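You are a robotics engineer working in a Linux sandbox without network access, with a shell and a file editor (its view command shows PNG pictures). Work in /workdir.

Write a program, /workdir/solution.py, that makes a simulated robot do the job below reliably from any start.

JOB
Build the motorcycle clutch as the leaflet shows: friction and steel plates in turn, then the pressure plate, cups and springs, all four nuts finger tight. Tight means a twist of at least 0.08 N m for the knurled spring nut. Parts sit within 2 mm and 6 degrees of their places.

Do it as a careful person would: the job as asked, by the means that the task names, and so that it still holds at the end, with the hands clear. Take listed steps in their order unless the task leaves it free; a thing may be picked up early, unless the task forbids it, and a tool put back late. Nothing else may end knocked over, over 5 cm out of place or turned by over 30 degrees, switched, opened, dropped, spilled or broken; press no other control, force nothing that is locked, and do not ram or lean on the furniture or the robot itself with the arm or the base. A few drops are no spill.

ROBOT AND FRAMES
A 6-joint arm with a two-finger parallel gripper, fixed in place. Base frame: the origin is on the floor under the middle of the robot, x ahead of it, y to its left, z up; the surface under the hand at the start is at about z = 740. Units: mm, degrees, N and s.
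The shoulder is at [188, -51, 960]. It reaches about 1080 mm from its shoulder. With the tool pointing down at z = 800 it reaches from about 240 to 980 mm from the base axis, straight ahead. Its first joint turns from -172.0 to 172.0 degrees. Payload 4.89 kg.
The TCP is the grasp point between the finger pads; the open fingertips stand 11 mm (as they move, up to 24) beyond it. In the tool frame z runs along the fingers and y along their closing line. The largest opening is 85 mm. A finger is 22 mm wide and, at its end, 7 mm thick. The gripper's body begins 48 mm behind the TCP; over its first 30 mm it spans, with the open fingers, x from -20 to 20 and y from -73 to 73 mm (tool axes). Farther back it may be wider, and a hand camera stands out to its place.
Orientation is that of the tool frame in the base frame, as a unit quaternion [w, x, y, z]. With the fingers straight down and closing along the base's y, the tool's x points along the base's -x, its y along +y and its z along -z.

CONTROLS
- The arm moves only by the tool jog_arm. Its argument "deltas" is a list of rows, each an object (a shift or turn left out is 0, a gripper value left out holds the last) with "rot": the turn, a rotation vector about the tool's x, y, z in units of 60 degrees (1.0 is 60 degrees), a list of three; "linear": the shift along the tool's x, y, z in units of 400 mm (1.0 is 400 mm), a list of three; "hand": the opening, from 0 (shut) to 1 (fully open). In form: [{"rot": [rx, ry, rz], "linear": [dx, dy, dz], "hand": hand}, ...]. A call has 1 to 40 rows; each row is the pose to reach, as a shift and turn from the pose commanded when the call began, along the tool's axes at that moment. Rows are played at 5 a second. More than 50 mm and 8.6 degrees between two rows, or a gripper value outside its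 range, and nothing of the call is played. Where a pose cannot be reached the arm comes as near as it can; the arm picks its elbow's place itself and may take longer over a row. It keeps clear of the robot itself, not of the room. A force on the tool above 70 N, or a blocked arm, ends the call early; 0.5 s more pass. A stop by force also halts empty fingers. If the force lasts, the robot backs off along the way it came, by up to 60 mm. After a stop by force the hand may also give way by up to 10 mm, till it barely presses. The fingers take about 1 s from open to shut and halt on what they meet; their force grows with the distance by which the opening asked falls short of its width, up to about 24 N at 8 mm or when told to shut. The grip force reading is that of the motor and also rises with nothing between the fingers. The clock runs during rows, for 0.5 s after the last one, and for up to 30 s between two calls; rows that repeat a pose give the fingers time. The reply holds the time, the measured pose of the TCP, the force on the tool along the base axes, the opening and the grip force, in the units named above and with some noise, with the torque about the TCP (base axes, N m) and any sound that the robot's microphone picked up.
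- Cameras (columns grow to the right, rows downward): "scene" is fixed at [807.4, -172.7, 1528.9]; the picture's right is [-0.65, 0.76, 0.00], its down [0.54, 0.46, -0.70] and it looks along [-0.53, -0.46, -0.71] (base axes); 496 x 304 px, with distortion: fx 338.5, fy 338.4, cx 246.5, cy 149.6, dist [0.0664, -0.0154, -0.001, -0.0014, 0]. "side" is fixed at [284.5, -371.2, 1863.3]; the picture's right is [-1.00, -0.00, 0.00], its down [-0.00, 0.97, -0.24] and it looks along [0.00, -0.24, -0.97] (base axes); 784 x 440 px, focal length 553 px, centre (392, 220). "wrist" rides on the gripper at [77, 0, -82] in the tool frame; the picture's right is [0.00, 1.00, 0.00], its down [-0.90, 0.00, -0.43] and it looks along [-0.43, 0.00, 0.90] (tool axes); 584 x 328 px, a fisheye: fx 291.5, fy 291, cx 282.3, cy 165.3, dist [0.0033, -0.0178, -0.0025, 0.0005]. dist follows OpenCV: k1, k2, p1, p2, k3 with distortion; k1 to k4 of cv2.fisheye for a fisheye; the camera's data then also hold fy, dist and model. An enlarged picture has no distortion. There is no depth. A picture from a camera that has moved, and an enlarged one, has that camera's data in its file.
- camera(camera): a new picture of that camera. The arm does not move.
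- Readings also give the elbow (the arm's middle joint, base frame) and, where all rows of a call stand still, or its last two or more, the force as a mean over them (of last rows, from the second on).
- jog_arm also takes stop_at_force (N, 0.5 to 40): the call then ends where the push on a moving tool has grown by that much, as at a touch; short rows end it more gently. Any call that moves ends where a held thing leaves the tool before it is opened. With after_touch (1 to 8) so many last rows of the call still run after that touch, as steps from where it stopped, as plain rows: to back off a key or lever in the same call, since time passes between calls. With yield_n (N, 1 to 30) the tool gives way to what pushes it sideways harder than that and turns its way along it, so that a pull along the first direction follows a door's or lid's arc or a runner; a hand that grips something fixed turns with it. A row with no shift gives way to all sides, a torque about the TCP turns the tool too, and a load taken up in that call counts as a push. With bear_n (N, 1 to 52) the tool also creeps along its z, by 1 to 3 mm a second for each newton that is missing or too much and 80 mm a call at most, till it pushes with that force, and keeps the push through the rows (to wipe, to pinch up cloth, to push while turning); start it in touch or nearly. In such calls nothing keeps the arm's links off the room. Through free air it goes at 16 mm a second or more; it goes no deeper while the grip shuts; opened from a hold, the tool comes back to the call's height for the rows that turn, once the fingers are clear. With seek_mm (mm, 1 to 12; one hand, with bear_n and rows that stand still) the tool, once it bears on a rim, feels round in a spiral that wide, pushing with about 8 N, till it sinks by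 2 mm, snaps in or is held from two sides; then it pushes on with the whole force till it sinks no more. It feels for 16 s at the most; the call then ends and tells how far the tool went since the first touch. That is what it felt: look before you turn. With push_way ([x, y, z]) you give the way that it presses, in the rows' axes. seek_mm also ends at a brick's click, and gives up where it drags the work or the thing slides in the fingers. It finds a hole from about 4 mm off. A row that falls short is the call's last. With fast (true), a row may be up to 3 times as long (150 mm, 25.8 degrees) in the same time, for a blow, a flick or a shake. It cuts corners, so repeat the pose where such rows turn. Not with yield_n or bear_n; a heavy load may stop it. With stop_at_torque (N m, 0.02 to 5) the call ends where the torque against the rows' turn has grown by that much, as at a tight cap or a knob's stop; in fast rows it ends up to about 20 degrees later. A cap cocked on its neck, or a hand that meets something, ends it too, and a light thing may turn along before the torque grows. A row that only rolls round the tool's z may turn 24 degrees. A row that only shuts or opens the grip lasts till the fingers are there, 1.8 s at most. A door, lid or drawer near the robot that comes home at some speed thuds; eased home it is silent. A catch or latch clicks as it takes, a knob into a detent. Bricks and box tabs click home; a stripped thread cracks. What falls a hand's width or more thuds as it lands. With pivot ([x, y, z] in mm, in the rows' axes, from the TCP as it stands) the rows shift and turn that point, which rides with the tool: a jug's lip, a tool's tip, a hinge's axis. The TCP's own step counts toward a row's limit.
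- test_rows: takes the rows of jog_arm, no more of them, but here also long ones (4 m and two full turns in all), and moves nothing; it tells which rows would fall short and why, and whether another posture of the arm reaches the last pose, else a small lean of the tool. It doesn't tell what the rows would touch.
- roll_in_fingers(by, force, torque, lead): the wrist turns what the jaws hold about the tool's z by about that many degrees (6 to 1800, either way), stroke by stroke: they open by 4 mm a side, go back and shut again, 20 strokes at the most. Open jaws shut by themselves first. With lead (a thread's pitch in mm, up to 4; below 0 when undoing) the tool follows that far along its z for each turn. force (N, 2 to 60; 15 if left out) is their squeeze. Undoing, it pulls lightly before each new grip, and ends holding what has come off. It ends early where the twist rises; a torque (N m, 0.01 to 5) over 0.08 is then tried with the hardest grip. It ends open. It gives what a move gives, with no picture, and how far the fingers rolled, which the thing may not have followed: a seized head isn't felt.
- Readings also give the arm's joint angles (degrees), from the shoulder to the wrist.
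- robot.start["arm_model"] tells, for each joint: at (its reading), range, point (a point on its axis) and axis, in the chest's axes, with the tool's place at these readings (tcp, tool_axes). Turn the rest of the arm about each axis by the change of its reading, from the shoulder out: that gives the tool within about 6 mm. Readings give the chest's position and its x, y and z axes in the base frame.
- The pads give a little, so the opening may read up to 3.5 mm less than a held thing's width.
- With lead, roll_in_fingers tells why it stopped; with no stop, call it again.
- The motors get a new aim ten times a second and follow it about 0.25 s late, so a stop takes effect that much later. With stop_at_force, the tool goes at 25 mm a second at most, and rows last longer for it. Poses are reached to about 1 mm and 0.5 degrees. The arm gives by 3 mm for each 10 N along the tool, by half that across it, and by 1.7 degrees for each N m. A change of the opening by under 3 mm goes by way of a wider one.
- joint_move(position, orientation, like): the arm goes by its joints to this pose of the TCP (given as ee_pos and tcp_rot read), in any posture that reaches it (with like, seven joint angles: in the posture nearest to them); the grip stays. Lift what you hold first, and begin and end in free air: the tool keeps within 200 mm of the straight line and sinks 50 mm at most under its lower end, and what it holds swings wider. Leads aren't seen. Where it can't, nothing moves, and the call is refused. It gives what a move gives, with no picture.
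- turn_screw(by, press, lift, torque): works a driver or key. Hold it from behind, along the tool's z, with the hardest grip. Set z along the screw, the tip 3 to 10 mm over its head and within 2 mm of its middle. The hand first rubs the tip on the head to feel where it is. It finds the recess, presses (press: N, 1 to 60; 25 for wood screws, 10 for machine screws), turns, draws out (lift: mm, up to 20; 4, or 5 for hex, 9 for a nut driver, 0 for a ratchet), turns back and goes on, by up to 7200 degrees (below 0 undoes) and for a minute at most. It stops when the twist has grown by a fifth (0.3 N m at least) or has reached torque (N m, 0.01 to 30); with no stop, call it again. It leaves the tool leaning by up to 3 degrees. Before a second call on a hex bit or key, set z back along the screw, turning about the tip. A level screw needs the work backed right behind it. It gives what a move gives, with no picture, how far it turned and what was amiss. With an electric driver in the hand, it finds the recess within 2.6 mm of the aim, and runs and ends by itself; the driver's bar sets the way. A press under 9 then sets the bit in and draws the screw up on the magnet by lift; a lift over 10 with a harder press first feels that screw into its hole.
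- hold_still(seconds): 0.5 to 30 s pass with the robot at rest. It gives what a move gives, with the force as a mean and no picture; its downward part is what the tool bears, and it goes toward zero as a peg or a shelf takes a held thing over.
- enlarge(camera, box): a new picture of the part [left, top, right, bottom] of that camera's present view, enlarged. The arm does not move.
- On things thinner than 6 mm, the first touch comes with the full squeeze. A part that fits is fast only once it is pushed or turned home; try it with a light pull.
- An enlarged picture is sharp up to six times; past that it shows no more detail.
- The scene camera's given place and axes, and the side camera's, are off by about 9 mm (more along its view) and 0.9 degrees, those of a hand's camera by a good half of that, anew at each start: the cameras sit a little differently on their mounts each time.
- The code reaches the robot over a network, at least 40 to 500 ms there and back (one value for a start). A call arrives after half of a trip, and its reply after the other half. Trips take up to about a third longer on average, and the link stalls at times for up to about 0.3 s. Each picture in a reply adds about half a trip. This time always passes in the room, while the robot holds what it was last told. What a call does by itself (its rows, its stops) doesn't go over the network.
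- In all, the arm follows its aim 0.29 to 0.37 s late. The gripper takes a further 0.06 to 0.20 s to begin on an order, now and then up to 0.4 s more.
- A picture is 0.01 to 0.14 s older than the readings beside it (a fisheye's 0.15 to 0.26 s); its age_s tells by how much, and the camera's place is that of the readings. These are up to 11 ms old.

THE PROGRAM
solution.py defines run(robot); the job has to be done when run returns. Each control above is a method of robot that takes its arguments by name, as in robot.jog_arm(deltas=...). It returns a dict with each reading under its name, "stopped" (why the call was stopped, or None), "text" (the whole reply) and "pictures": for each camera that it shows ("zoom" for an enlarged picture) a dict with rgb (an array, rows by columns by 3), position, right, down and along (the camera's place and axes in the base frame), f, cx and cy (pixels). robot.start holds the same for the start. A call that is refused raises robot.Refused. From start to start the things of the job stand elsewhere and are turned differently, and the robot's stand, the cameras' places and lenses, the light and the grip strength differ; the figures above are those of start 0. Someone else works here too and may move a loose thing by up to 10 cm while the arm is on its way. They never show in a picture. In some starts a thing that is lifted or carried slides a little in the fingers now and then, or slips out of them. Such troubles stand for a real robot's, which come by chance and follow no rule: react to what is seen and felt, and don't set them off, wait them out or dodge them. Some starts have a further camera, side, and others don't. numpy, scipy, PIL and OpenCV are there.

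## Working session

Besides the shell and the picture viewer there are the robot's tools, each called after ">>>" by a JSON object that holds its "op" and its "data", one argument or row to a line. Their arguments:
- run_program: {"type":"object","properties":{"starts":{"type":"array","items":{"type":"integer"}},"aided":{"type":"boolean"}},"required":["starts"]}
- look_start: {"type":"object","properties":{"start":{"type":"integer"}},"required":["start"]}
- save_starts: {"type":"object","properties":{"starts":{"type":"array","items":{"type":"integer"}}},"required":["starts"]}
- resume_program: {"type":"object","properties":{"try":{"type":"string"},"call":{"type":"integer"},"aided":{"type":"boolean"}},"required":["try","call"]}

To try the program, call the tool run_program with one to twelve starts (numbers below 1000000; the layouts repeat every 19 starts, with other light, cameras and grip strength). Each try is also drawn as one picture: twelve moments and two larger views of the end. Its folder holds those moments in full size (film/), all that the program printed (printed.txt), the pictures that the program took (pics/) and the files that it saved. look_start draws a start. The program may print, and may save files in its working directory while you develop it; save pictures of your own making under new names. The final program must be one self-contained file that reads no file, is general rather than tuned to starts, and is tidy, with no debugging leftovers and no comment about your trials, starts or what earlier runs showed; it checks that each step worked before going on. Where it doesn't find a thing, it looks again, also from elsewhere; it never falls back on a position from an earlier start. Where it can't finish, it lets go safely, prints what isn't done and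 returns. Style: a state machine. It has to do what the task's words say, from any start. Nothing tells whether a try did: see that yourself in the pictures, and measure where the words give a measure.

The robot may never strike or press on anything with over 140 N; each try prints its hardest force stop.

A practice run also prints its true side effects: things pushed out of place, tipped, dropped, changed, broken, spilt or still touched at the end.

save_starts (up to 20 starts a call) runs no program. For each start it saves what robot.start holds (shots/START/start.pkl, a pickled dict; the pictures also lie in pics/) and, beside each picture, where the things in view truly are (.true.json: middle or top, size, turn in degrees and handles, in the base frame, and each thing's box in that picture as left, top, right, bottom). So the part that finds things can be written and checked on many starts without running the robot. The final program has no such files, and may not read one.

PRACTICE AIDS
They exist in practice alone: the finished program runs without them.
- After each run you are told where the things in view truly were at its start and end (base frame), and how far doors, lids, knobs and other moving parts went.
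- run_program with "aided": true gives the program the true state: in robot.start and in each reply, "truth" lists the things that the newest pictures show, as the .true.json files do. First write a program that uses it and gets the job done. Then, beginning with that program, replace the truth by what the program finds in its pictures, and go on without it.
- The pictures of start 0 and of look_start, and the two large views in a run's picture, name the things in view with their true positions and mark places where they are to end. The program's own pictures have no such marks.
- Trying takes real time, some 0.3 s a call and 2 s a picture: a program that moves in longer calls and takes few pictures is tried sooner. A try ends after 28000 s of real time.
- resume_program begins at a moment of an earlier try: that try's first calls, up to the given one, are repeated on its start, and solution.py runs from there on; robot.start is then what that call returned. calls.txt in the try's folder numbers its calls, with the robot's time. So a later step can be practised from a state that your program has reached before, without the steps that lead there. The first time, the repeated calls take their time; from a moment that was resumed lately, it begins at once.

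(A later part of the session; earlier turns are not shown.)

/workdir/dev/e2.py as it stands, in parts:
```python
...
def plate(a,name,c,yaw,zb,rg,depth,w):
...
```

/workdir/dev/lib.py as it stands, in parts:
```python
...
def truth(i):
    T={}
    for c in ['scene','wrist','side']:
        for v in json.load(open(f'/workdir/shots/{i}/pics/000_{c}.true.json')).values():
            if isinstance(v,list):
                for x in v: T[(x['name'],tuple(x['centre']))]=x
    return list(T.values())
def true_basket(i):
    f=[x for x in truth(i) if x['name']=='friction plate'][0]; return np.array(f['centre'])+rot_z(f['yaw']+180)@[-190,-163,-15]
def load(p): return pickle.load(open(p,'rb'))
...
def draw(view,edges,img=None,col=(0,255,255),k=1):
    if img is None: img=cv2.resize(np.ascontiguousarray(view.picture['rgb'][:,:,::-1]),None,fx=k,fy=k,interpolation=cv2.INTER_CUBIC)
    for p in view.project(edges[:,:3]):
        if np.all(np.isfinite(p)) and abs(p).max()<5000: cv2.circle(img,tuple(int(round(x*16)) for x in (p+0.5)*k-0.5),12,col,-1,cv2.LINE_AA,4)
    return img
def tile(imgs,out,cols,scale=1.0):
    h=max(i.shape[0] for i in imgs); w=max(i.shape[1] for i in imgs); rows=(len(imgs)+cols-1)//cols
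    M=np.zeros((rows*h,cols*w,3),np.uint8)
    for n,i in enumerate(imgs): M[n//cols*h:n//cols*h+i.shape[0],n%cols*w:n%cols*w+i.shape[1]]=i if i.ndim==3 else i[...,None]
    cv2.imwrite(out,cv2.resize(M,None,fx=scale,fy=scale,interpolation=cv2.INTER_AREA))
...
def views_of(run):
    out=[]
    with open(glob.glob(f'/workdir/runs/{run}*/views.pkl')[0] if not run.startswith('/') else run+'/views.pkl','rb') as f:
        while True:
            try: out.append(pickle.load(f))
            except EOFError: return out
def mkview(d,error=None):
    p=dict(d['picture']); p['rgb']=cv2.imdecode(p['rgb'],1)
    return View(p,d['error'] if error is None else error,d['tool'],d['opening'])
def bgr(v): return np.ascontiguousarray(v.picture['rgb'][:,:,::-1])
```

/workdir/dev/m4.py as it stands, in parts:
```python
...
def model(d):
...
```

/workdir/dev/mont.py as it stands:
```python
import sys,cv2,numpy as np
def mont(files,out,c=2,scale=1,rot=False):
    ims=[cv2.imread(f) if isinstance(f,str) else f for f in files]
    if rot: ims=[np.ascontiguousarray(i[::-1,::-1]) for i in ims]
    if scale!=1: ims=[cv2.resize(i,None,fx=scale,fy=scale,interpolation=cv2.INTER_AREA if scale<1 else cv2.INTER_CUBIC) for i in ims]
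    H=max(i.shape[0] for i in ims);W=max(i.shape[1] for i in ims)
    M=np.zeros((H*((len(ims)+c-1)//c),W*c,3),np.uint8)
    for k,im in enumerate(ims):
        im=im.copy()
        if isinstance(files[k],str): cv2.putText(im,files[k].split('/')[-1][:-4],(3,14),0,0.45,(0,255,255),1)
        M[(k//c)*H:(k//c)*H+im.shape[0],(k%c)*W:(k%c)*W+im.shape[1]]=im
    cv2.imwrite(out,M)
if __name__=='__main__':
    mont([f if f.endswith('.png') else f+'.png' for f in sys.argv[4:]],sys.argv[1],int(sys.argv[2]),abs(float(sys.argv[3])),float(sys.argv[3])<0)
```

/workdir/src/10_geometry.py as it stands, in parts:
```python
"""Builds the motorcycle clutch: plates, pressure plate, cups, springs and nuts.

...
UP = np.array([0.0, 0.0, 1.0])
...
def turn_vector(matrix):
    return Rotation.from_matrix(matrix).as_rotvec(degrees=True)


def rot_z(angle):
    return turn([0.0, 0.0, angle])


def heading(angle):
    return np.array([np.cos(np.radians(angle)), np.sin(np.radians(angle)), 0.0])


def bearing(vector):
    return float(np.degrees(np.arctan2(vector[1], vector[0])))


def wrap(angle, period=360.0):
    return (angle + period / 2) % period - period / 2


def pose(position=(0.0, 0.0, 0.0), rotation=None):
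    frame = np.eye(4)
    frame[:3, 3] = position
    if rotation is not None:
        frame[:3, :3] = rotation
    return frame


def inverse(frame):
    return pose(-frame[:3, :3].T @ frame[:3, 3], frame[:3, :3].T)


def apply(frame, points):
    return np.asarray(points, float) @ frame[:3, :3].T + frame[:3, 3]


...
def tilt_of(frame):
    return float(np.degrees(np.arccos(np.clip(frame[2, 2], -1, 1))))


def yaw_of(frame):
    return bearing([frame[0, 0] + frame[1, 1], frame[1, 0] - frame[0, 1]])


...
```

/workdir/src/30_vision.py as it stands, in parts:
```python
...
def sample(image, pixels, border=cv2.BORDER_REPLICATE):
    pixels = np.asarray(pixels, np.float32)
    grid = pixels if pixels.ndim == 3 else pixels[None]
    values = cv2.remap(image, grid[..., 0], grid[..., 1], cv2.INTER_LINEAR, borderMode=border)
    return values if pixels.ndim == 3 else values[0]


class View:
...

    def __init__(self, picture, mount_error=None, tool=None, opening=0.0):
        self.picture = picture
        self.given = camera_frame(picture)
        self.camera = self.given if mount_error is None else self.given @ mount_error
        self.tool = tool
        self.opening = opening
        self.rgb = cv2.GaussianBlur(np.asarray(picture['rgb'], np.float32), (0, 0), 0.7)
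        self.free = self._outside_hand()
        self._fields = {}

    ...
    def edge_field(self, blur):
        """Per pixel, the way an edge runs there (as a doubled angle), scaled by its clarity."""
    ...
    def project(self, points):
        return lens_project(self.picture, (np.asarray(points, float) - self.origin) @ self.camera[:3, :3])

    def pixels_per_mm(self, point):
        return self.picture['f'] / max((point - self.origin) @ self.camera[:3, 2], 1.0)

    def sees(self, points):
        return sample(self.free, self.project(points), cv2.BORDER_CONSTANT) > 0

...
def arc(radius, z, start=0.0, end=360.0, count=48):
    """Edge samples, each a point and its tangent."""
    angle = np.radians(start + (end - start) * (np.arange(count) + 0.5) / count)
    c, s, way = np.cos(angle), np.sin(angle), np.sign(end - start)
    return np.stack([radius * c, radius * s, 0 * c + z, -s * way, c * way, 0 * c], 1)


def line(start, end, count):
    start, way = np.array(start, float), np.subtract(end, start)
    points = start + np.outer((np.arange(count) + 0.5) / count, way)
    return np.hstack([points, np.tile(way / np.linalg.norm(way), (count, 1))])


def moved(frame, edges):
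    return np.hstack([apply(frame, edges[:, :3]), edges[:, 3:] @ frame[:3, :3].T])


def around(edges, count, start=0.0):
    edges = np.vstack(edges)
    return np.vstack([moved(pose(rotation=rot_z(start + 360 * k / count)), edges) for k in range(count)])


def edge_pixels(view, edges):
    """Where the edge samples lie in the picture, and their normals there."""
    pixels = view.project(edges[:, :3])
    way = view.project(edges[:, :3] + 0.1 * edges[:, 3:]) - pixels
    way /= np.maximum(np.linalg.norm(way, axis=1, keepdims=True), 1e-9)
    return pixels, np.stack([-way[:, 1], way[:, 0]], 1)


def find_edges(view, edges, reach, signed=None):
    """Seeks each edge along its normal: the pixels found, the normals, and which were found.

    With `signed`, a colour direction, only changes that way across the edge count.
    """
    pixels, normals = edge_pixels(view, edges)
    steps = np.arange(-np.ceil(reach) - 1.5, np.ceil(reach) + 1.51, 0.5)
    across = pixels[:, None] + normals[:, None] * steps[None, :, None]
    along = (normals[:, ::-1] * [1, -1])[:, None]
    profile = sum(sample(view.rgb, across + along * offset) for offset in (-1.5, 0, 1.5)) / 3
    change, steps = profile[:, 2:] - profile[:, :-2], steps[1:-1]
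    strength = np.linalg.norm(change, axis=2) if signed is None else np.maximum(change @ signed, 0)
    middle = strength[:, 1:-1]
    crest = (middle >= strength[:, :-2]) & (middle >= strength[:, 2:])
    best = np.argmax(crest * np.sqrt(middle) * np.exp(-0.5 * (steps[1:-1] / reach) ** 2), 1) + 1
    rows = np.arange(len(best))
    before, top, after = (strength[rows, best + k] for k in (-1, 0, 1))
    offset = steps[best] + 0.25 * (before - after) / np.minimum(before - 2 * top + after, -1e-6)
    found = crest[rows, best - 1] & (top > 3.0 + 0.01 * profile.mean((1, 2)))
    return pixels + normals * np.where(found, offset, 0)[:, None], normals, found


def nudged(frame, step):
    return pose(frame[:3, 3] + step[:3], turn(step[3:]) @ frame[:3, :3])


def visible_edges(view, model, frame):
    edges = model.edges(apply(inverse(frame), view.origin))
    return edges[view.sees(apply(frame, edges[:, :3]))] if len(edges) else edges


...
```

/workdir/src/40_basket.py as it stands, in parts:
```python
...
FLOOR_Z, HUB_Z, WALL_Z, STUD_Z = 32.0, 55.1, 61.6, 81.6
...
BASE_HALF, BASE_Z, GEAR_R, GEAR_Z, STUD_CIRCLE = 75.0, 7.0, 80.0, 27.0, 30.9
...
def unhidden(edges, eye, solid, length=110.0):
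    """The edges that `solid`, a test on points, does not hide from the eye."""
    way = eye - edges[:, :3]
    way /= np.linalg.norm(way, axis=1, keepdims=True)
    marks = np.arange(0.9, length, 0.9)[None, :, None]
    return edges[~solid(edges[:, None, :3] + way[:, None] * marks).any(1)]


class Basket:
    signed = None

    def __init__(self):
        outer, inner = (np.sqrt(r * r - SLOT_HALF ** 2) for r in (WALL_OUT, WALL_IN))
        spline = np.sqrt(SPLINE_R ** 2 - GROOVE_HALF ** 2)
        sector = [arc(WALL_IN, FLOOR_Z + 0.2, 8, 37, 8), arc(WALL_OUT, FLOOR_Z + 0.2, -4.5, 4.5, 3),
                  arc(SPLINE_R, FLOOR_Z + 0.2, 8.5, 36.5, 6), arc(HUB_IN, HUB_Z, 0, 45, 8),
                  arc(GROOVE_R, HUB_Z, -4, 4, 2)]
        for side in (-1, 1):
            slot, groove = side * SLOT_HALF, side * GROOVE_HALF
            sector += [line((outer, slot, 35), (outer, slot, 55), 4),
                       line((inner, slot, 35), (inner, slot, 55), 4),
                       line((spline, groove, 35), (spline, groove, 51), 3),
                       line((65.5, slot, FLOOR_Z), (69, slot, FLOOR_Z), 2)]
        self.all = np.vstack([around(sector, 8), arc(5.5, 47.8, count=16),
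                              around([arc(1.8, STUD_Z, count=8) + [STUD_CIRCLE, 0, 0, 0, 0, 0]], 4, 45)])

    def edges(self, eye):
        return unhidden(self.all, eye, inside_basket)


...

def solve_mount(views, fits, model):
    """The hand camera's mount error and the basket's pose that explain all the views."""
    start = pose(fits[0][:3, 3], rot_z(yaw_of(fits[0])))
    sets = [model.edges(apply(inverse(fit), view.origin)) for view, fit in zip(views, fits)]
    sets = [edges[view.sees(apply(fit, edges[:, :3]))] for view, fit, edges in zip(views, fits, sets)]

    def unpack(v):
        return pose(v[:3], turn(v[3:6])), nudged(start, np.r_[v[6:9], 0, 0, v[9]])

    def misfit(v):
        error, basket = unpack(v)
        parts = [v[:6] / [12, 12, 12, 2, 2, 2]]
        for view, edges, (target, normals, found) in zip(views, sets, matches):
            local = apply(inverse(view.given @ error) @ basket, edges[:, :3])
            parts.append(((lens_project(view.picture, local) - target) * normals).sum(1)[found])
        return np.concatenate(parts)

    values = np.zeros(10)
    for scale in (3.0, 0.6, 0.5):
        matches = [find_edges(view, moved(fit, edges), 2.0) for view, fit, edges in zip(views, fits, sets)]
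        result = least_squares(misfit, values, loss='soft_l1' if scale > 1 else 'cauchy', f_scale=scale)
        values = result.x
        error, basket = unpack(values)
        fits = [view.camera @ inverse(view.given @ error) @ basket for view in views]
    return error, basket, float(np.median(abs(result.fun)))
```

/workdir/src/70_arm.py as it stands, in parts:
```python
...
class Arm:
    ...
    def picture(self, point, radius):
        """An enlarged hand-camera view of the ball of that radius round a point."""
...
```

View /workdir/v/a.png

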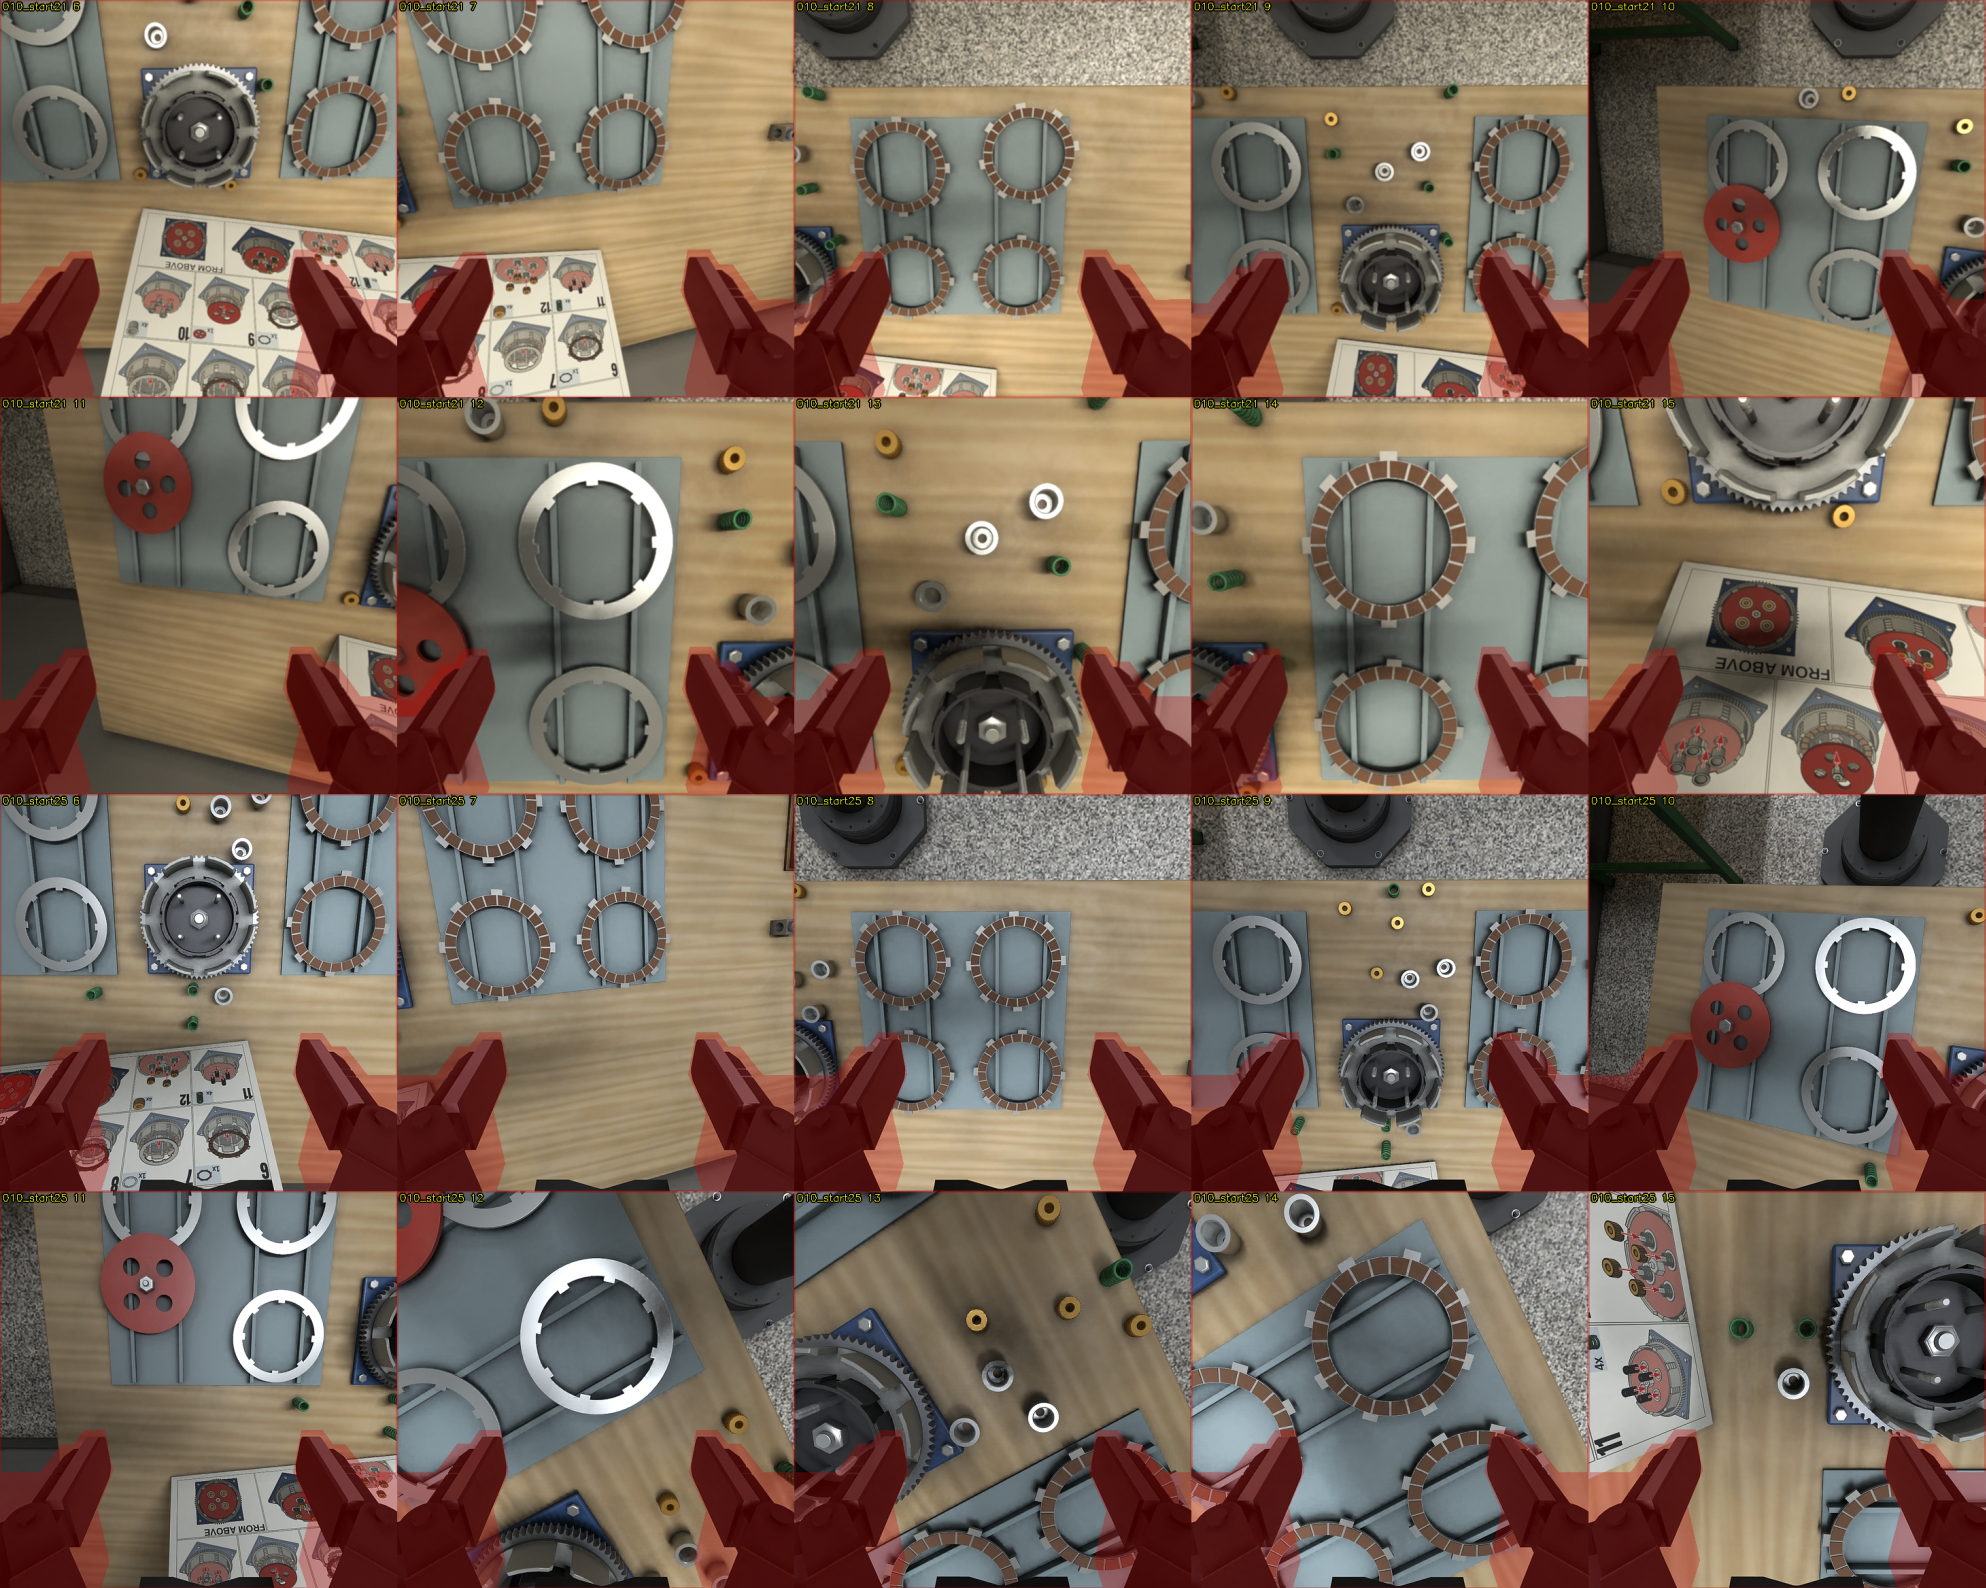

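```bash
cd /workdir && python3 - <<'EOF'
s=open('src/30_vision.py').read()
a=s.index('def visible_edges')
s=s[:a]+'''def doubled(normals):
    return np.stack([normals[:, 0] ** 2 - normals[:, 1] ** 2, 2 * normals[:, 0] * normals[:, 1]], 1)


def facing_edges(view, model, frame):
    return model.edges(apply(inverse(frame), view.origin))


def edge_support(view, model, frame, steps, blur):
    """How well the picture's edges bear out the model, for each small step from `frame`."""
    edges = moved(frame, facing_edges(view, model, frame))
    edges = edges[::1 + len(edges) // 300]
    pixels, normals = edge_pixels(view, edges)
    ways = [unit + 0 * edges[:, :3] for unit in np.eye(3)]
    ways += [np.cross(np.radians(unit), edges[:, :3] - frame[:3, 3]) for unit in np.eye(3)]
    slope = np.stack([view.project(edges[:, :3] + way) - pixels for way in ways])
    values = sample(view.edge_field(blur), pixels + np.tensordot(steps, slope, 1), cv2.BORDER_CONSTANT)
    return values.reshape(len(steps), -1) @ doubled(normals).ravel() / len(edges)


def sweep(view, model, frame, offsets, blur=1.0):
    """The same for shifts of any length."""
    edges = moved(frame, facing_edges(view, model, frame))
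    edges = edges[::1 + len(edges) // 120]
    values = sample(view.edge_field(blur), view.project(edges[None, :, :3] + offsets[:, None]),
                    cv2.BORDER_CONSTANT)
    return values.reshape(len(offsets), -1) @ doubled(edge_pixels(view, edges)[1]).ravel() / len(edges)


def search_pose(view, model, start, sigma, rounds=8, draws=400):
    """Seeks the pose within about `sigma` (mm, degrees) of `start` by narrowing random draws."""
    random = np.random.default_rng(0)
    sigma = np.asarray(sigma, float)
    mean, spread = np.zeros(6), np.diag(sigma ** 2)
    scale = view.pixels_per_mm(start[:3, 3])
    for k in range(rounds):
        steps = random.multivariate_normal(np.zeros(6), spread, draws * (4 if k == 0 else 1))
        blur = np.clip(0.25 * scale * np.sqrt(spread[0, 0] + spread[1, 1]), 0.7, 4.0)
        score = edge_support(view, model, nudged(start, mean), steps, blur)
        score -= 0.002 * (((mean + steps) / sigma) ** 2).sum(1)
        best = steps[np.argsort(-score)[:24]]
        weight = np.linspace(1, 0.1, len(best)) ** 2
        mean = mean + np.average(best, 0, weight)
        spread = 0.9 * np.cov(best.T, aweights=weight) + 0.1 * spread
    return nudged(start, mean)


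class EdgeMatch:
    """A model's visible edges, each paired with the nearest edge of a picture."""

    def __init__(self, view, model, frame, reach):
        edges = facing_edges(view, model, frame)
        seen = view.sees(apply(frame, edges[:, :3]))
        self.view, self.edges, self.in_view = view, edges[seen], seen.mean()
        self.scale = view.pixels_per_mm(frame[:3, 3])
        self.window = max(1.5, reach * max(self.scale, 2.0))
        if len(self.edges) < 12:
            self.edges = edges
        self.target, self.normals, found = find_edges(view, moved(frame, self.edges), self.window)
        self.found = found & (seen.sum() >= 12)

    def misfit(self, frame):
        return ((self.view.project(apply(frame, self.edges[:, :3])) - self.target) * self.normals).sum(1)

    def agreement(self, frame):
        return float(np.mean(self.found & (abs(self.misfit(frame)) < max(0.9, 0.3 * self.scale))))


def fit_pose(views, model, start, sigma):
    """Fits a model's pose to the views, `sigma` (mm, degrees) holding it to `start`.

    Returns the pose and the share of the visible edges that agree with it in the last view.
    """
    frame = search_pose(views[-1], model, start, sigma)
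    step = np.r_[frame[:3, 3] - start[:3, 3], turn_vector(frame[:3, :3] @ start[:3, :3].T)]
    prior = 1 / np.square(sigma)
    for reach in (0.9, 0.6, 0.5):
        matches = [EdgeMatch(view, model, frame, reach) for view in views]
        for _ in range(3):
            curve, pull = np.diag(prior), prior * step
            trials = [nudged(start, step + 0.01 * unit) for unit in np.eye(6)]
            for match in matches:
                error = match.misfit(frame)
                slope = np.stack([match.misfit(trial) - error for trial in trials]) / 0.01
                weight = match.found / (1 + (error / (0.6 * match.window)) ** 2) ** 2 / max(match.scale, 2.0)
                curve, pull = curve + (slope * weight) @ slope.T, pull + (slope * weight) @ error
            step = step - np.linalg.solve(curve, pull)
            frame = nudged(start, step)
    return frame, matches[-1].agreement(frame)
'''
s=s.replace('''def find_edges(view, edges, reach, signed=None):
    """Seeks each edge along its normal: the pixels found, the normals, and which were found.

    With `signed`, a colour direction, only changes that way across the edge count.
    """''','''def find_edges(view, edges, reach):
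    """Seeks each edge along its normal: the pixels found, the normals, and which were found."""''')
s=s.replace("strength = np.linalg.norm(change, axis=2) if signed is None else np.maximum(change @ signed, 0)","strength = np.linalg.norm(change, axis=2)")
open('src/30_vision.py','w').write(s)
s=open('src/40_basket.py').read()
s=s.replace("    signed = None\n\n","")
open('src/40_basket.py','w').write(s)
EOF
cat > src/50_parts.py <<'EOF'


# ---------------------------------------------------------------- the parts (origin under their middle)

def ring_points(inner, outer, z, spacing=2.5):
    radii = np.linspace(inner, outer, 1 + int(np.ceil((outer - inner) / spacing)))
    return np.vstack([arc(r, z, count=max(1, int(2 * np.pi * r / spacing)))[:, :3] for r in radii])


def tube_points(radius, low, high, spacing=2.5):
    heights = np.linspace(low, high, 1 + int(np.ceil((high - low) / spacing)))
    return np.vstack([ring_points(radius, radius, z, spacing) for z in heights])


def copies(points, count, start=0.0):
    return np.vstack([points @ rot_z(start + 360 * k / count).T for k in range(count)])


class Kind:
    """What is known of one sort of part: its shape, its colour and where the fingers hold it."""
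    flips = False

    def colour(self, view, frame):
        """The median colour of the part's telling patches, and the share of them in view."""
        points = apply(frame, self.patches(apply(inverse(frame), view.origin)))
        seen = view.sees(points)
        if not seen.any():
            return np.zeros(3), 0.0
        return np.median(sample(view.rgb, view.project(points[seen])), 0), seen.mean()


class Plate(Kind):
    period, flips, sinks = 45.0, True, (5.5, 4.0, 2.5)

    def edges(self, eye):
        return self.outline

    def patches(self, eye):
        return arc(57.0, self.height, count=24)[:, :3]

    def contacts(self):
        """Per grip, the point between the pads, with y along their closing line."""
        middle = pose([0.0, self.grip_radius, self.height / 2])
        return [pose(rotation=rot_z(45 * k)) @ middle @ pose(rotation=rot_z(side))
                for k in range(8) for side in (0, 180)]


class FrictionPlate(Plate):
    name, radius, height, width, grip_radius = 'friction plate', 70.0, 4.0, 19.7, 59.9

    def __init__(self):
        pad = [arc(63.2, 4.0, 2, 13, 3), arc(51.2, 4.0, 2, 13, 2)]
        pad += [line((53, side, 4.0), (62, side, 4.0), 2) for side in (-0.9, 0.9)]
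        tab = [line((69.8, -5.5, 3.6), (69.8, 5.5, 3.6), 4)]
        tab += [line((64.5, side, 3.6), (69.3, side, 3.6), 3) for side in (-6.5, 6.5)]
        self.outline = np.vstack([around(pad, 24), around(tab, 8)])
        ends = np.array(list(itertools.product((66.0, 70.0), (-6.5, -2, 2, 6.5), [4.0])))
        self.shell = np.vstack([ring_points(50, 63.3, 4.0, 3.0), copies(ends, 8)])


class SteelPlate(Plate):
    name, radius, height, width, grip_radius = 'steel plate', 63.0, 2.3, 16.4, 54.6

    def __init__(self):
        sector = [arc(62.95, 2.3, 0, 45, 11), arc(50.1, 2.3, 7, 38, 7), line((46.4, -4, 2.3), (46.4, 4, 2.3), 5)]
        sector += [line((46.8, side, 2.3), (49.4, side, 2.3), 3) for side in (-4.5, 4.5)]
        self.outline = around(sector, 8)
        ends = np.array(list(itertools.product([46.3], (-4.5, 0, 4.5), [2.3])))
        self.shell = np.vstack([ring_points(50, 63, 2.3, 3.0), copies(ends, 8)])


class Knob:
    """The hexagon on the pressure plate."""
    outline = around([line((8.6, -4, 15.6), (8.6, 4, 15.6), 5)], 6)

    def edges(self, eye):
        foot = around([line((9.3, -4.5, 4.2), (9.3, 4.5, 4.2), 4)], 6)
        outward = np.cross(foot[:, 3:], UP)
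        return np.vstack([self.outline, foot[((eye - foot[:, :3]) * outward).sum(1) > 0]])


class PressurePlate(Kind):
    name, radius, height, width = 'pressure plate', 63.0, 22.0, 18.7
    period, sinks, disc, knob_top = 90.0, (4.5,), 4.2, 15.7

    def __init__(self):
        hole = arc(10.85, self.disc, count=24) + [STUD_CIRCLE, 0, 0, 0, 0, 0]
        self.outline = np.vstack([arc(62.6, self.disc, count=96), around([hole], 4, 45)])
        self.shell = np.vstack([ring_points(12, 63, self.disc, 3.5), tube_points(10.5, 8, self.knob_top),
                                ring_points(0, 8, self.knob_top), ring_points(0, 4, self.height)])

    def edges(self, eye):
        return unhidden(self.outline, eye, lambda p: (np.hypot(p[..., 0], p[..., 1]) < 11) & (p[..., 2] < 17), 40)

    def patches(self, eye):
        return arc(50.0, self.disc, count=24)[:, :3]

    def contacts(self):
        return [pose([0, 0, self.disc + 6.0], rot_z(30 + 60 * k)) for k in range(6)]


class Round(Kind):
    """A part with an axis of revolution: `tubes` (inner, outer, low, high) make up its body."""
    period = 15.0

    def __init__(self):
        self.circles = np.vstack([arc(r, z, count=int(8 + 2.6 * r)) for r, z in self.rims])
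        self.shell = np.vstack([part for inner, outer, low, high in self.tubes for part in
                                (tube_points(outer, low, high, 2.0), ring_points(0, outer, high),
                                 ring_points(0, outer, low))])

    def solid(self, points):
        r, z = np.hypot(points[..., 0], points[..., 1]), points[..., 2]
        return np.any([(r > inner + 0.3) & (r < outer - 0.3) & (z > low + 0.2) & (z < high - 0.2)
                       for inner, outer, low, high in self.tubes], 0)

    def edges(self, eye):
        edges = [self.circles]
        off_axis = np.hypot(eye[0], eye[1])
        for radius, low, high in self.flanks:
            count = int((high - low) * off_axis / np.linalg.norm(eye) / 2)
            for side in (-1, 1) if count and off_axis > radius else ():
                foot = radius * heading(bearing(eye) + side * np.degrees(np.arccos(radius / off_axis)))
                edges.append(line(foot + low * UP, foot + high * UP, count))
        return unhidden(np.vstack(edges), eye, self.solid, 36)

    def patches(self, eye):
        points = np.vstack([arc(r, z, count=16) for r, z in self.skin])
        return unhidden(points, eye, self.solid, 36)[:, :3]

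    def contacts(self):
        return [pose([0, 0, self.grip_height], rot_z(self.period * k)) for k in range(24)]


class Cup(Round):
    name, radius, height, width, grip_height, sinks = 'cup', 13.0, 20.1, 26.0, 19.2, (4.0,)
    tubes = ((8.2, 10.1, 0.0, 18.9), (9.0, 13.0, 18.4, 20.1), (3.8, 10.1, 0.0, 1.7))
    rims = ((12.95, 20.1), (9.3, 20.1), (3.8, 1.7), (10.0, 0.5), (8.0, 1.7))
    flanks = ((10.1, 1.5, 17.5),)
    skin = ((11.2, 20.1), (6.0, 1.7), (7.0, 0.0))


class Spring(Round):
    name, radius, height, width, grip_height, sinks = 'spring', 7.8, 30.0, 15.6, 25.5, (4.5,)
    flips = True
    tubes = ((5.3, 7.8, 1.0, 29.0),)
    rims = ((7.7, 28.5), (5.4, 28.5), (7.6, 1.5), (5.4, 1.5))
    flanks = ((7.5, 2.0, 28.0),)
    skin = ((6.6, 29.0), (6.6, 1.0), (7.7, 22.0), (7.7, 15.0), (7.7, 8.0))


class Nut(Round):
    name, radius, height, width, grip_height, sinks = 'nut', 9.2, 12.2, 18.4, 8.8, (3.5,)
    flips = True
    tubes = ((3.3, 9.2, 1.0, 11.2), (3.6, 8.5, 0.0, 12.2))
    rims = ((8.5, 12.2), (3.7, 12.2), (8.9, 0.6), (3.7, 0.0))
    flanks = ((9.15, 1.5, 10.7),)
    skin = ((6.0, 12.2), (6.0, 0.0), (9.2, 6.0))


FRICTION, STEEL, PRESSURE = FrictionPlate(), SteelPlate(), PressurePlate()
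CUP, SPRING, NUT = Cup(), Spring(), Nut()
BASKET, KNOB = Basket(), Knob()
EOF
cd dev && cat > t8.py <<'EOF'
from lib import *
import time
KN={'friction plate':FRICTION,'steel clutch plate':STEEL,'pressure plate':PRESSURE,'spring cup':CUP,'clutch spring':SPRING}
def tpose(x): return pose(np.array(x['centre'])-[0,0,KN[x['name']].height/2],rot_z(x['yaw']))
if __name__=='__main__':
  ims=[]
  for s in (19,21,25,26):
    D=views_of(f'010_start{s}')
    for d in D[6:]:
        v=mkview(d); im=bgr(v).copy(); out=[]
        for x in truth(s%19):
            k=KN[x['name']]; P=tpose(x)
            if not v.sees(apply(P,k.shell[::20])).all(): continue
            t=time.time(); f,sh=fit_pose([v],k,P,[1,1,3,3,3,2] if k.radius>20 else [1,1,0.5,0.5,0.5,1]); c,_=k.colour(v,f)
            sup=sweep(v,k,f,np.zeros((1,3)))[0]
            draw(v,moved(f,facing_edges(v,k,f)),im)
            if s in(21,25) and d['n'] in (9,10,12,13): print(s,d['n'],k.name[:6],(f[:3,3]-P[:3,3]).round(1),'yaw %.1f tilt %.1f/%d sh %.2f sup %.2f'%(wrap(yaw_of(f)-x['yaw']),tilt_of(f),x['tilt'],sh,sup),c.round(0),'%.2fs'%(time.time()-t))
        if s in (21,25) and d['n'] in (9,10,12,13): ims.append(im)
  tile(ims[:6],'/workdir/v/a.png',3)
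EOF
python3 t8.py
```

```text
21 9 fricti [-0.6 -0.4 -0.5] yaw -0.1 tilt 0.5/0 sh 0.84 sup 0.67 [106.  75.  54.] 0.09s
21 9 steel  [-0.2  0.  -1.5] yaw -0.1 tilt 0.3/0 sh 1.00 sup 0.70 [114. 111. 102.] 0.04s
21 9 cup [ 0.2 -0.2 -0. ] yaw 0.0 tilt 0.0/0 sh 0.81 sup 0.65 [101.  97.  87.] 0.04s
21 9 spring [ 0.5  0.2 -0. ] yaw 0.0 tilt 0.1/0 sh 0.79 sup 0.69 [60. 81. 52.] 0.03s
21 9 cup [-0.1 -0.3  0. ] yaw -0.0 tilt 0.1/0 sh 0.96 sup 0.79 [204. 201. 187.] 0.03s
21 9 spring [-0.4 -0.2 -0. ] yaw -0.0 tilt 0.1/0 sh 0.72 sup 0.69 [65. 97. 61.] 0.03s
21 9 cup [0.1 0.2 0. ] yaw -0.0 tilt 0.1/0 sh 0.99 sup 0.80 [249. 247. 242.] 0.03s
21 9 spring [ 0.4  0.3 -0. ] yaw 0.0 tilt 0.1/0 sh 0.70 sup 0.62 [71. 94. 61.] 0.03s
21 9 spring [ 0.5 -0.8 -0. ] yaw 0.0 tilt 0.1/0 sh 0.80 sup 0.72 [76. 92. 61.] 0.03s
21 10 steel  [-0.4 -0.2 -1.4] yaw -0.1 tilt 0.3/0 sh 1.00 sup 0.70 [186. 182. 169.] 0.09s
21 10 steel  [-0.1  0.3 -1.4] yaw 0.1 tilt 0.4/0 sh 0.83 sup 0.52 [103.  94.  86.] 0.05s
21 10 pressu [-0.1  1.  -0.7] yaw -0.3 tilt 1.5/2 sh 0.97 sup 0.84 [118.  48.  38.] 0.05s
21 10 spring [-0.4 -0.  -0. ] yaw 0.0 tilt 0.1/0 sh 0.78 sup 0.76 [73. 86. 64.] 0.04s
21 10 cup [-0.1 -0.3 -0. ] yaw 0.0 tilt 0.2/0 sh 0.93 sup 0.78 [148. 145. 133.] 0.04s
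21 12 steel  [ 0.3 -0.1 -1.4] yaw -0.1 tilt 0.3/0 sh 1.00 sup 0.81 [232. 228. 212.] 0.09s
21 12 steel  [-0.  -0.4 -1.5] yaw -0.1 tilt 0.2/0 sh 0.88 sup 0.63 [132. 129. 117.] 0.06s
21 12 cup [-0.3 -0.2 -0.1] yaw 0.0 tilt 0.1/0 sh 0.56 sup 0.60 [130. 126. 113.] 0.04s
21 12 spring [ 0.1 -0.  -0. ] yaw 0.0 tilt 0.0/0 sh 0.80 sup 0.85 [81. 97. 68.] 0.03s
21 13 cup [ 0.4 -0.2  0. ] yaw -0.0 tilt 0.1/0 sh 0.65 sup 0.51 [87. 84. 75.] 0.08s
21 13 spring [ 0.6  0.  -0. ] yaw -0.0 tilt 0.1/0 sh 0.76 sup 0.78 [65. 95. 58.] 0.03s
21 13 cup [ 0.  -0.5  0.1] yaw -0.0 tilt 0.2/0 sh 1.00 sup 0.91 [254. 253. 244.] 0.03s
21 13 cup [ 0.3 -0.   0.1] yaw -0.0 tilt 0.3/0 sh 0.99 sup 0.89 [255. 255. 254.] 0.03s
21 13 spring [ 0.3  0.2 -0. ] yaw 0.0 tilt 0.1/0 sh 0.83 sup 0.77 [87. 98. 63.] 0.03s
25 9 fricti [-0.7  0.4 -0.1] yaw 0.0 tilt 0.4/0 sh 0.86 sup 0.73 [99. 75. 62.] 0.12s
25 9 steel  [-0.3  0.1 -1.7] yaw 0.0 tilt 0.3/0 sh 1.00 sup 0.71 [119. 124. 126.] 0.05s
25 9 cup [-0.   1.1 -0.3] yaw 0.0 tilt 0.0/0 sh 0.76 sup 0.46 [148. 151. 149.] 0.04s
25 9 spring [-0.   0.9 -0.2] yaw -0.0 tilt 0.1/0 sh 0.80 sup 0.72 [74. 96. 70.] 0.03s
25 9 cup [ 0.3  0.6 -0. ] yaw -0.0 tilt 0.2/0 sh 1.00 sup 0.82 [251. 251. 251.] 0.03s
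25 9 spring [-0.   0.3  0. ] yaw 0.0 tilt 0.1/0 sh 0.97 sup 0.69 [67. 83. 59.] 0.03s
25 9 cup [ 0.1  0.  -0. ] yaw 0.0 tilt 0.1/0 sh 0.99 sup 0.80 [215. 221. 226.] 0.04s
25 9 spring [ 0.4  0.6 -0.1] yaw 0.0 tilt 0.1/0 sh 0.57 sup 0.32 [81. 97. 78.] 0.03s
25 9 cup [ 0.   0.9 -0.1] yaw 0.0 tilt 0.1/0 sh 0.90 sup 0.74 [173. 178. 183.] 0.04s
25 10 steel  [-0.5  0.5 -1.1] yaw -0.0 tilt 0.4/0 sh 1.00 sup 0.78 [248. 252. 254.] 0.09s
25 10 steel  [-0.5  0.2 -0.8] yaw -0.1 tilt 0.5/0 sh 0.84 sup 0.54 [122. 110. 110.] 0.07s
25 10 spring [-0.2  0.6 -0.1] yaw -0.0 tilt 0.0/0 sh 0.99 sup 0.80 [55. 88. 60.] 0.04s
25 12 steel  [ 0.  -0.1 -1.2] yaw 0.0 tilt 0.1/0 sh 1.00 sup 0.86 [210. 218. 223.] 0.10s
25 13 cup [0.5 0.4 0. ] yaw 0.0 tilt 0.2/0 sh 0.87 sup 0.81 [254. 255. 254.] 0.11s
25 13 spring [0.2 0.1 0. ] yaw -0.0 tilt 0.1/0 sh 0.71 sup 0.81 [54. 70. 52.] 0.03s
25 13 cup [ 0.4 -0.3 -0. ] yaw 0.0 tilt 0.1/0 sh 0.87 sup 0.73 [85. 88. 91.] 0.05s
25 13 cup [ 0.2  0.8 -0. ] yaw 0.0 tilt 0.1/0 sh 0.88 sup 0.72 [122. 127. 130.] 0.05s
```

```bash
cd /workdir && python3 - <<'EOF'
s=open('src/50_parts.py').read()
s=s.replace('''        sector = [arc(62.95, 2.3, 0, 45, 11), arc(50.1, 2.3, 7, 38, 7), line((46.4, -4, 2.3), (46.4, 4, 2.3), 5)]
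        sector += [line((46.8, side, 2.3), (49.4, side, 2.3), 3) for side in (-4.5, 4.5)]''','''        z = 1.1
        sector = [arc(62.95, z, 0, 45, 11), arc(50.1, z, 7, 38, 7), line((46.4, -4, z), (46.4, 4, z), 5)]
        sector += [line((46.8, side, z), (49.4, side, z), 3) for side in (-4.5, 4.5)]''')
s=s.replace('''        """The median colour of the part's telling patches, and the share of them in view."""
        points = apply(frame, self.patches(apply(inverse(frame), view.origin)))
        seen = view.sees(points)
        if not seen.any():
            return np.zeros(3), 0.0
        return np.median(sample(view.rgb, view.project(points[seen])), 0), seen.mean()
''','''        """The share of the part's visible skin that has its colour."""
        points = apply(frame, self.patches(apply(inverse(frame), view.origin)))
        points = points[view.sees(points)] if len(points) else points
        if len(points) < 4:
            return 0.0
        red, green, blue = (sample(view.rgb, view.project(points)) + 4).T
        return float(np.mean(self.has_colour(np.log(red / green), np.log(green / blue), green)))

    @staticmethod
    def has_colour(redness, yellowness, light):
        return (abs(redness) < 0.09) & (abs(yellowness) < 0.14)
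''')
s=s.replace('''        return arc(57.0, self.height, count=24)[:, :3]
''','''        return arc(57.0, self.height, count=24)[:, :3]
''')
s=s.replace('''        self.shell = np.vstack([ring_points(50, 63.3, 4.0, 3.0), copies(ends, 8)])
''','''        self.shell = np.vstack([ring_points(50, 63.3, 4.0, 3.0), copies(ends, 8)])

    @staticmethod
    def has_colour(redness, yellowness, light):
        return (redness > 0.14) & (redness < 0.7) & (yellowness > 0.3 * redness) & (yellowness < 1.3 * redness)
''')
s=s.replace('''    def contacts(self):
        return [pose([0, 0, self.disc''','''    @staticmethod
    def has_colour(redness, yellowness, light):
        return (redness > 0.25) & (yellowness < 0.3 * redness)

    def contacts(self):
        return [pose([0, 0, self.disc''')
s=s.replace('''(7.7, 15.0), (7.7, 8.0))
''','''(7.7, 15.0), (7.7, 8.0))

    @staticmethod
    def has_colour(redness, yellowness, light):
        return (redness < -0.08) & (yellowness > 0.14)
''')
s=s.replace('''(6.0, 0.0), (9.2, 6.0))
''','''(6.0, 0.0), (9.2, 6.0))

    @staticmethod
    def has_colour(redness, yellowness, light):
        return (redness > -0.06) & (yellowness > np.where(light > 215, 0.05, 0.45))
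''')
open('src/50_parts.py','w').write(s)
s=open('src/30_vision.py').read()
s=s.replace("def __init__(self, picture, mount_error=None, tool=None, opening=0.0):","def __init__(self, picture, mount_error=None, tool=None, opening=0.0, tint=1.0):")
s=s.replace("self.rgb = cv2.GaussianBlur(np.asarray(picture['rgb'], np.float32), (0, 0), 0.7)","self.rgb = cv2.GaussianBlur(np.float32(np.asarray(picture['rgb']) / tint), (0, 0), 0.7)")
open('src/30_vision.py','w').write(s)
s=open('src/40_basket.py').read()
s=s.replace('''def solve_mount''','''def tint_of(views, fits):
    """The camera's colour cast, from the basket's bare metal floor."""
    colours = np.vstack([sample(view.rgb, view.project(apply(fit, unhidden(
        arc(57.0, FLOOR_Z), apply(inverse(fit), view.origin), inside_basket)[:, :3])))
        for view, fit in zip(views, fits)])
    return np.median(colours / colours.mean(1, keepdims=True), 0)


def solve_mount''')
open('src/40_basket.py','w').write(s)
EOF
cd dev && cat > t9.py <<'EOF'
from t8 import *
for s in (19,21,25,26):
    D=views_of(f'010_start{s}'); E,B=load(f'/workdir/runs/010_start{s}/cal.pkl')
    vs=[mkview(d,E) for d in D[:6]]; tint=tint_of(vs,[B]*6); print(s,tint)
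    acc={}
    def add(n,v,pts):
        pts=pts[v.sees(pts)]
        if len(pts)<4: return
        r,g,b=((sample(v.rgb,v.project(pts))/tint)+4).T; acc.setdefault(n,[]).append(np.median([np.log(r/g),np.log(g/b),g],1))
    for d in D[6:]:
        v=mkview(d)
        for x in truth(s%19):
            k=KN[x['name']]; P=tpose(x)
            if v.sees(apply(P,k.shell[::20])).all():
                add(k.name,v,apply(P,k.patches(apply(inverse(P),v.origin))))
                if k is FRICTION: add('mat',v,apply(P,ring_points(0,20,-9)))
                if k is CUP: add('wood',v,apply(P,ring_points(25,28,0)))
        if s==19:
            for c in [(237.3,-502),(228,-541),(281,-566)]:
                P=pose([*c,740]); add('nut',v,apply(P,arc(6,12.2)[:,:3]))
        if s==21:
            P=B@pose([0,0,0])
    for n,a in acc.items(): a=np.array(a); print('  ',n,len(a),a.min(0),np.median(a,0),a.max(0))
EOF
python3 t9.py
```

```text
19 [1.06 1.   0.94]
   friction plate 9 [ 0.3   0.2  67.54] [ 0.31  0.22 77.74] [ 0.32  0.23 89.31]
   mat 9 [ -0.1   -0.04 125.84] [ -0.09  -0.04 145.18] [ -0.09  -0.04 164.01]
   steel plate 7 [ -0.01  -0.02 104.05] [ -0.    -0.01 124.97] [  0.01  -0.   202.38]
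   cup 15 [-0.05 -0.06 74.6 ] [ -0.    -0.01 138.24] [  0.01   0.02 257.43]
   wood 15 [ 0.11  0.16 94.92] [  0.13   0.21 126.13] [  0.15   0.24 168.11]
   spring 11 [-0.42  0.25 88.43] [-0.33  0.34 96.07] [ -0.04   0.37 120.78]
   nut 8 [ -0.05   0.15 103.97] [  0.12   0.25 156.15] [  0.23   0.6  257.46]
   pressure plate 1 [ 0.84  0.12 45.13] [ 0.84  0.12 45.13] [ 0.84  0.12 45.13]
21 [1.05 1.02 0.93]
   friction plate 9 [ 0.29  0.2  67.58] [ 0.31  0.22 79.25] [ 0.32  0.23 88.58]
   mat 9 [ -0.1   -0.04 134.1 ] [ -0.09  -0.04 149.86] [ -0.09  -0.04 168.91]
   steel plate 7 [-0.01 -0.03 94.37] [ -0.01  -0.01 130.05] [ -0.    -0.   226.58]
   cup 9 [-0.03 -0.1  85.82] [ -0.01  -0.03 198.73] [  0.01   0.01 252.72]
   wood 9 [  0.12   0.17 100.44] [  0.13   0.19 125.14] [  0.15   0.25 156.53]
   spring 13 [-0.43  0.28 68.01] [-0.28  0.33 90.35] [ -0.17   0.36 103.52]
   pressure plate 2 [ 0.83  0.11 43.96] [ 0.84  0.11 46.95] [ 0.85  0.11 49.94]
25 [0.97 1.01 1.02]
   friction plate 8 [ 0.3   0.2  62.95] [ 0.31  0.21 78.66] [ 0.32  0.21 91.64]
   mat 8 [ -0.1   -0.04 105.49] [ -0.08  -0.03 149.27] [ -0.08  -0.03 169.88]
   steel plate 6 [ -0.    -0.01 113.18] [  0.    -0.   184.51] [  0.03   0.01 256.87]
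   cup 14 [-0.01 -0.01 89.99] [  0.    -0.01 176.01] [  0.03   0.02 256.1 ]
   wood 14 [ 0.11  0.16 94.61] [  0.14   0.2  121.09] [  0.15   0.23 154.55]
   spring 11 [-0.43  0.22 71.11] [-0.33  0.34 92.48] [-0.08  0.36 97.65]
   pressure plate 1 [ 0.6   0.03 78.43] [ 0.6   0.03 78.43] [ 0.6   0.03 78.43]
26 [1.04 1.01 0.95]
   friction plate 8 [ 0.3   0.2  58.05] [ 0.32  0.22 71.5 ] [ 0.32  0.23 79.23]
   mat 8 [ -0.09  -0.04 113.16] [ -0.09  -0.04 133.03] [ -0.08  -0.03 147.66]
   steel plate 7 [-0.01 -0.04 94.44] [ -0.     0.   118.31] [  0.01   0.01 245.7 ]
   cup 17 [-0.01 -0.04 48.36] [ -0.    -0.   127.21] [  0.03   0.06 238.01]
   wood 17 [ 0.02  0.03 47.56] [  0.13   0.2  113.32] [  0.15   0.25 144.2 ]
   spring 13 [-0.41  0.31 64.83] [-0.31  0.34 78.71] [-0.22  0.37 91.15]
   pressure plate 2 [ 0.52  0.01 64.28] [ 0.67  0.06 81.72] [ 0.82  0.1  99.17]
```

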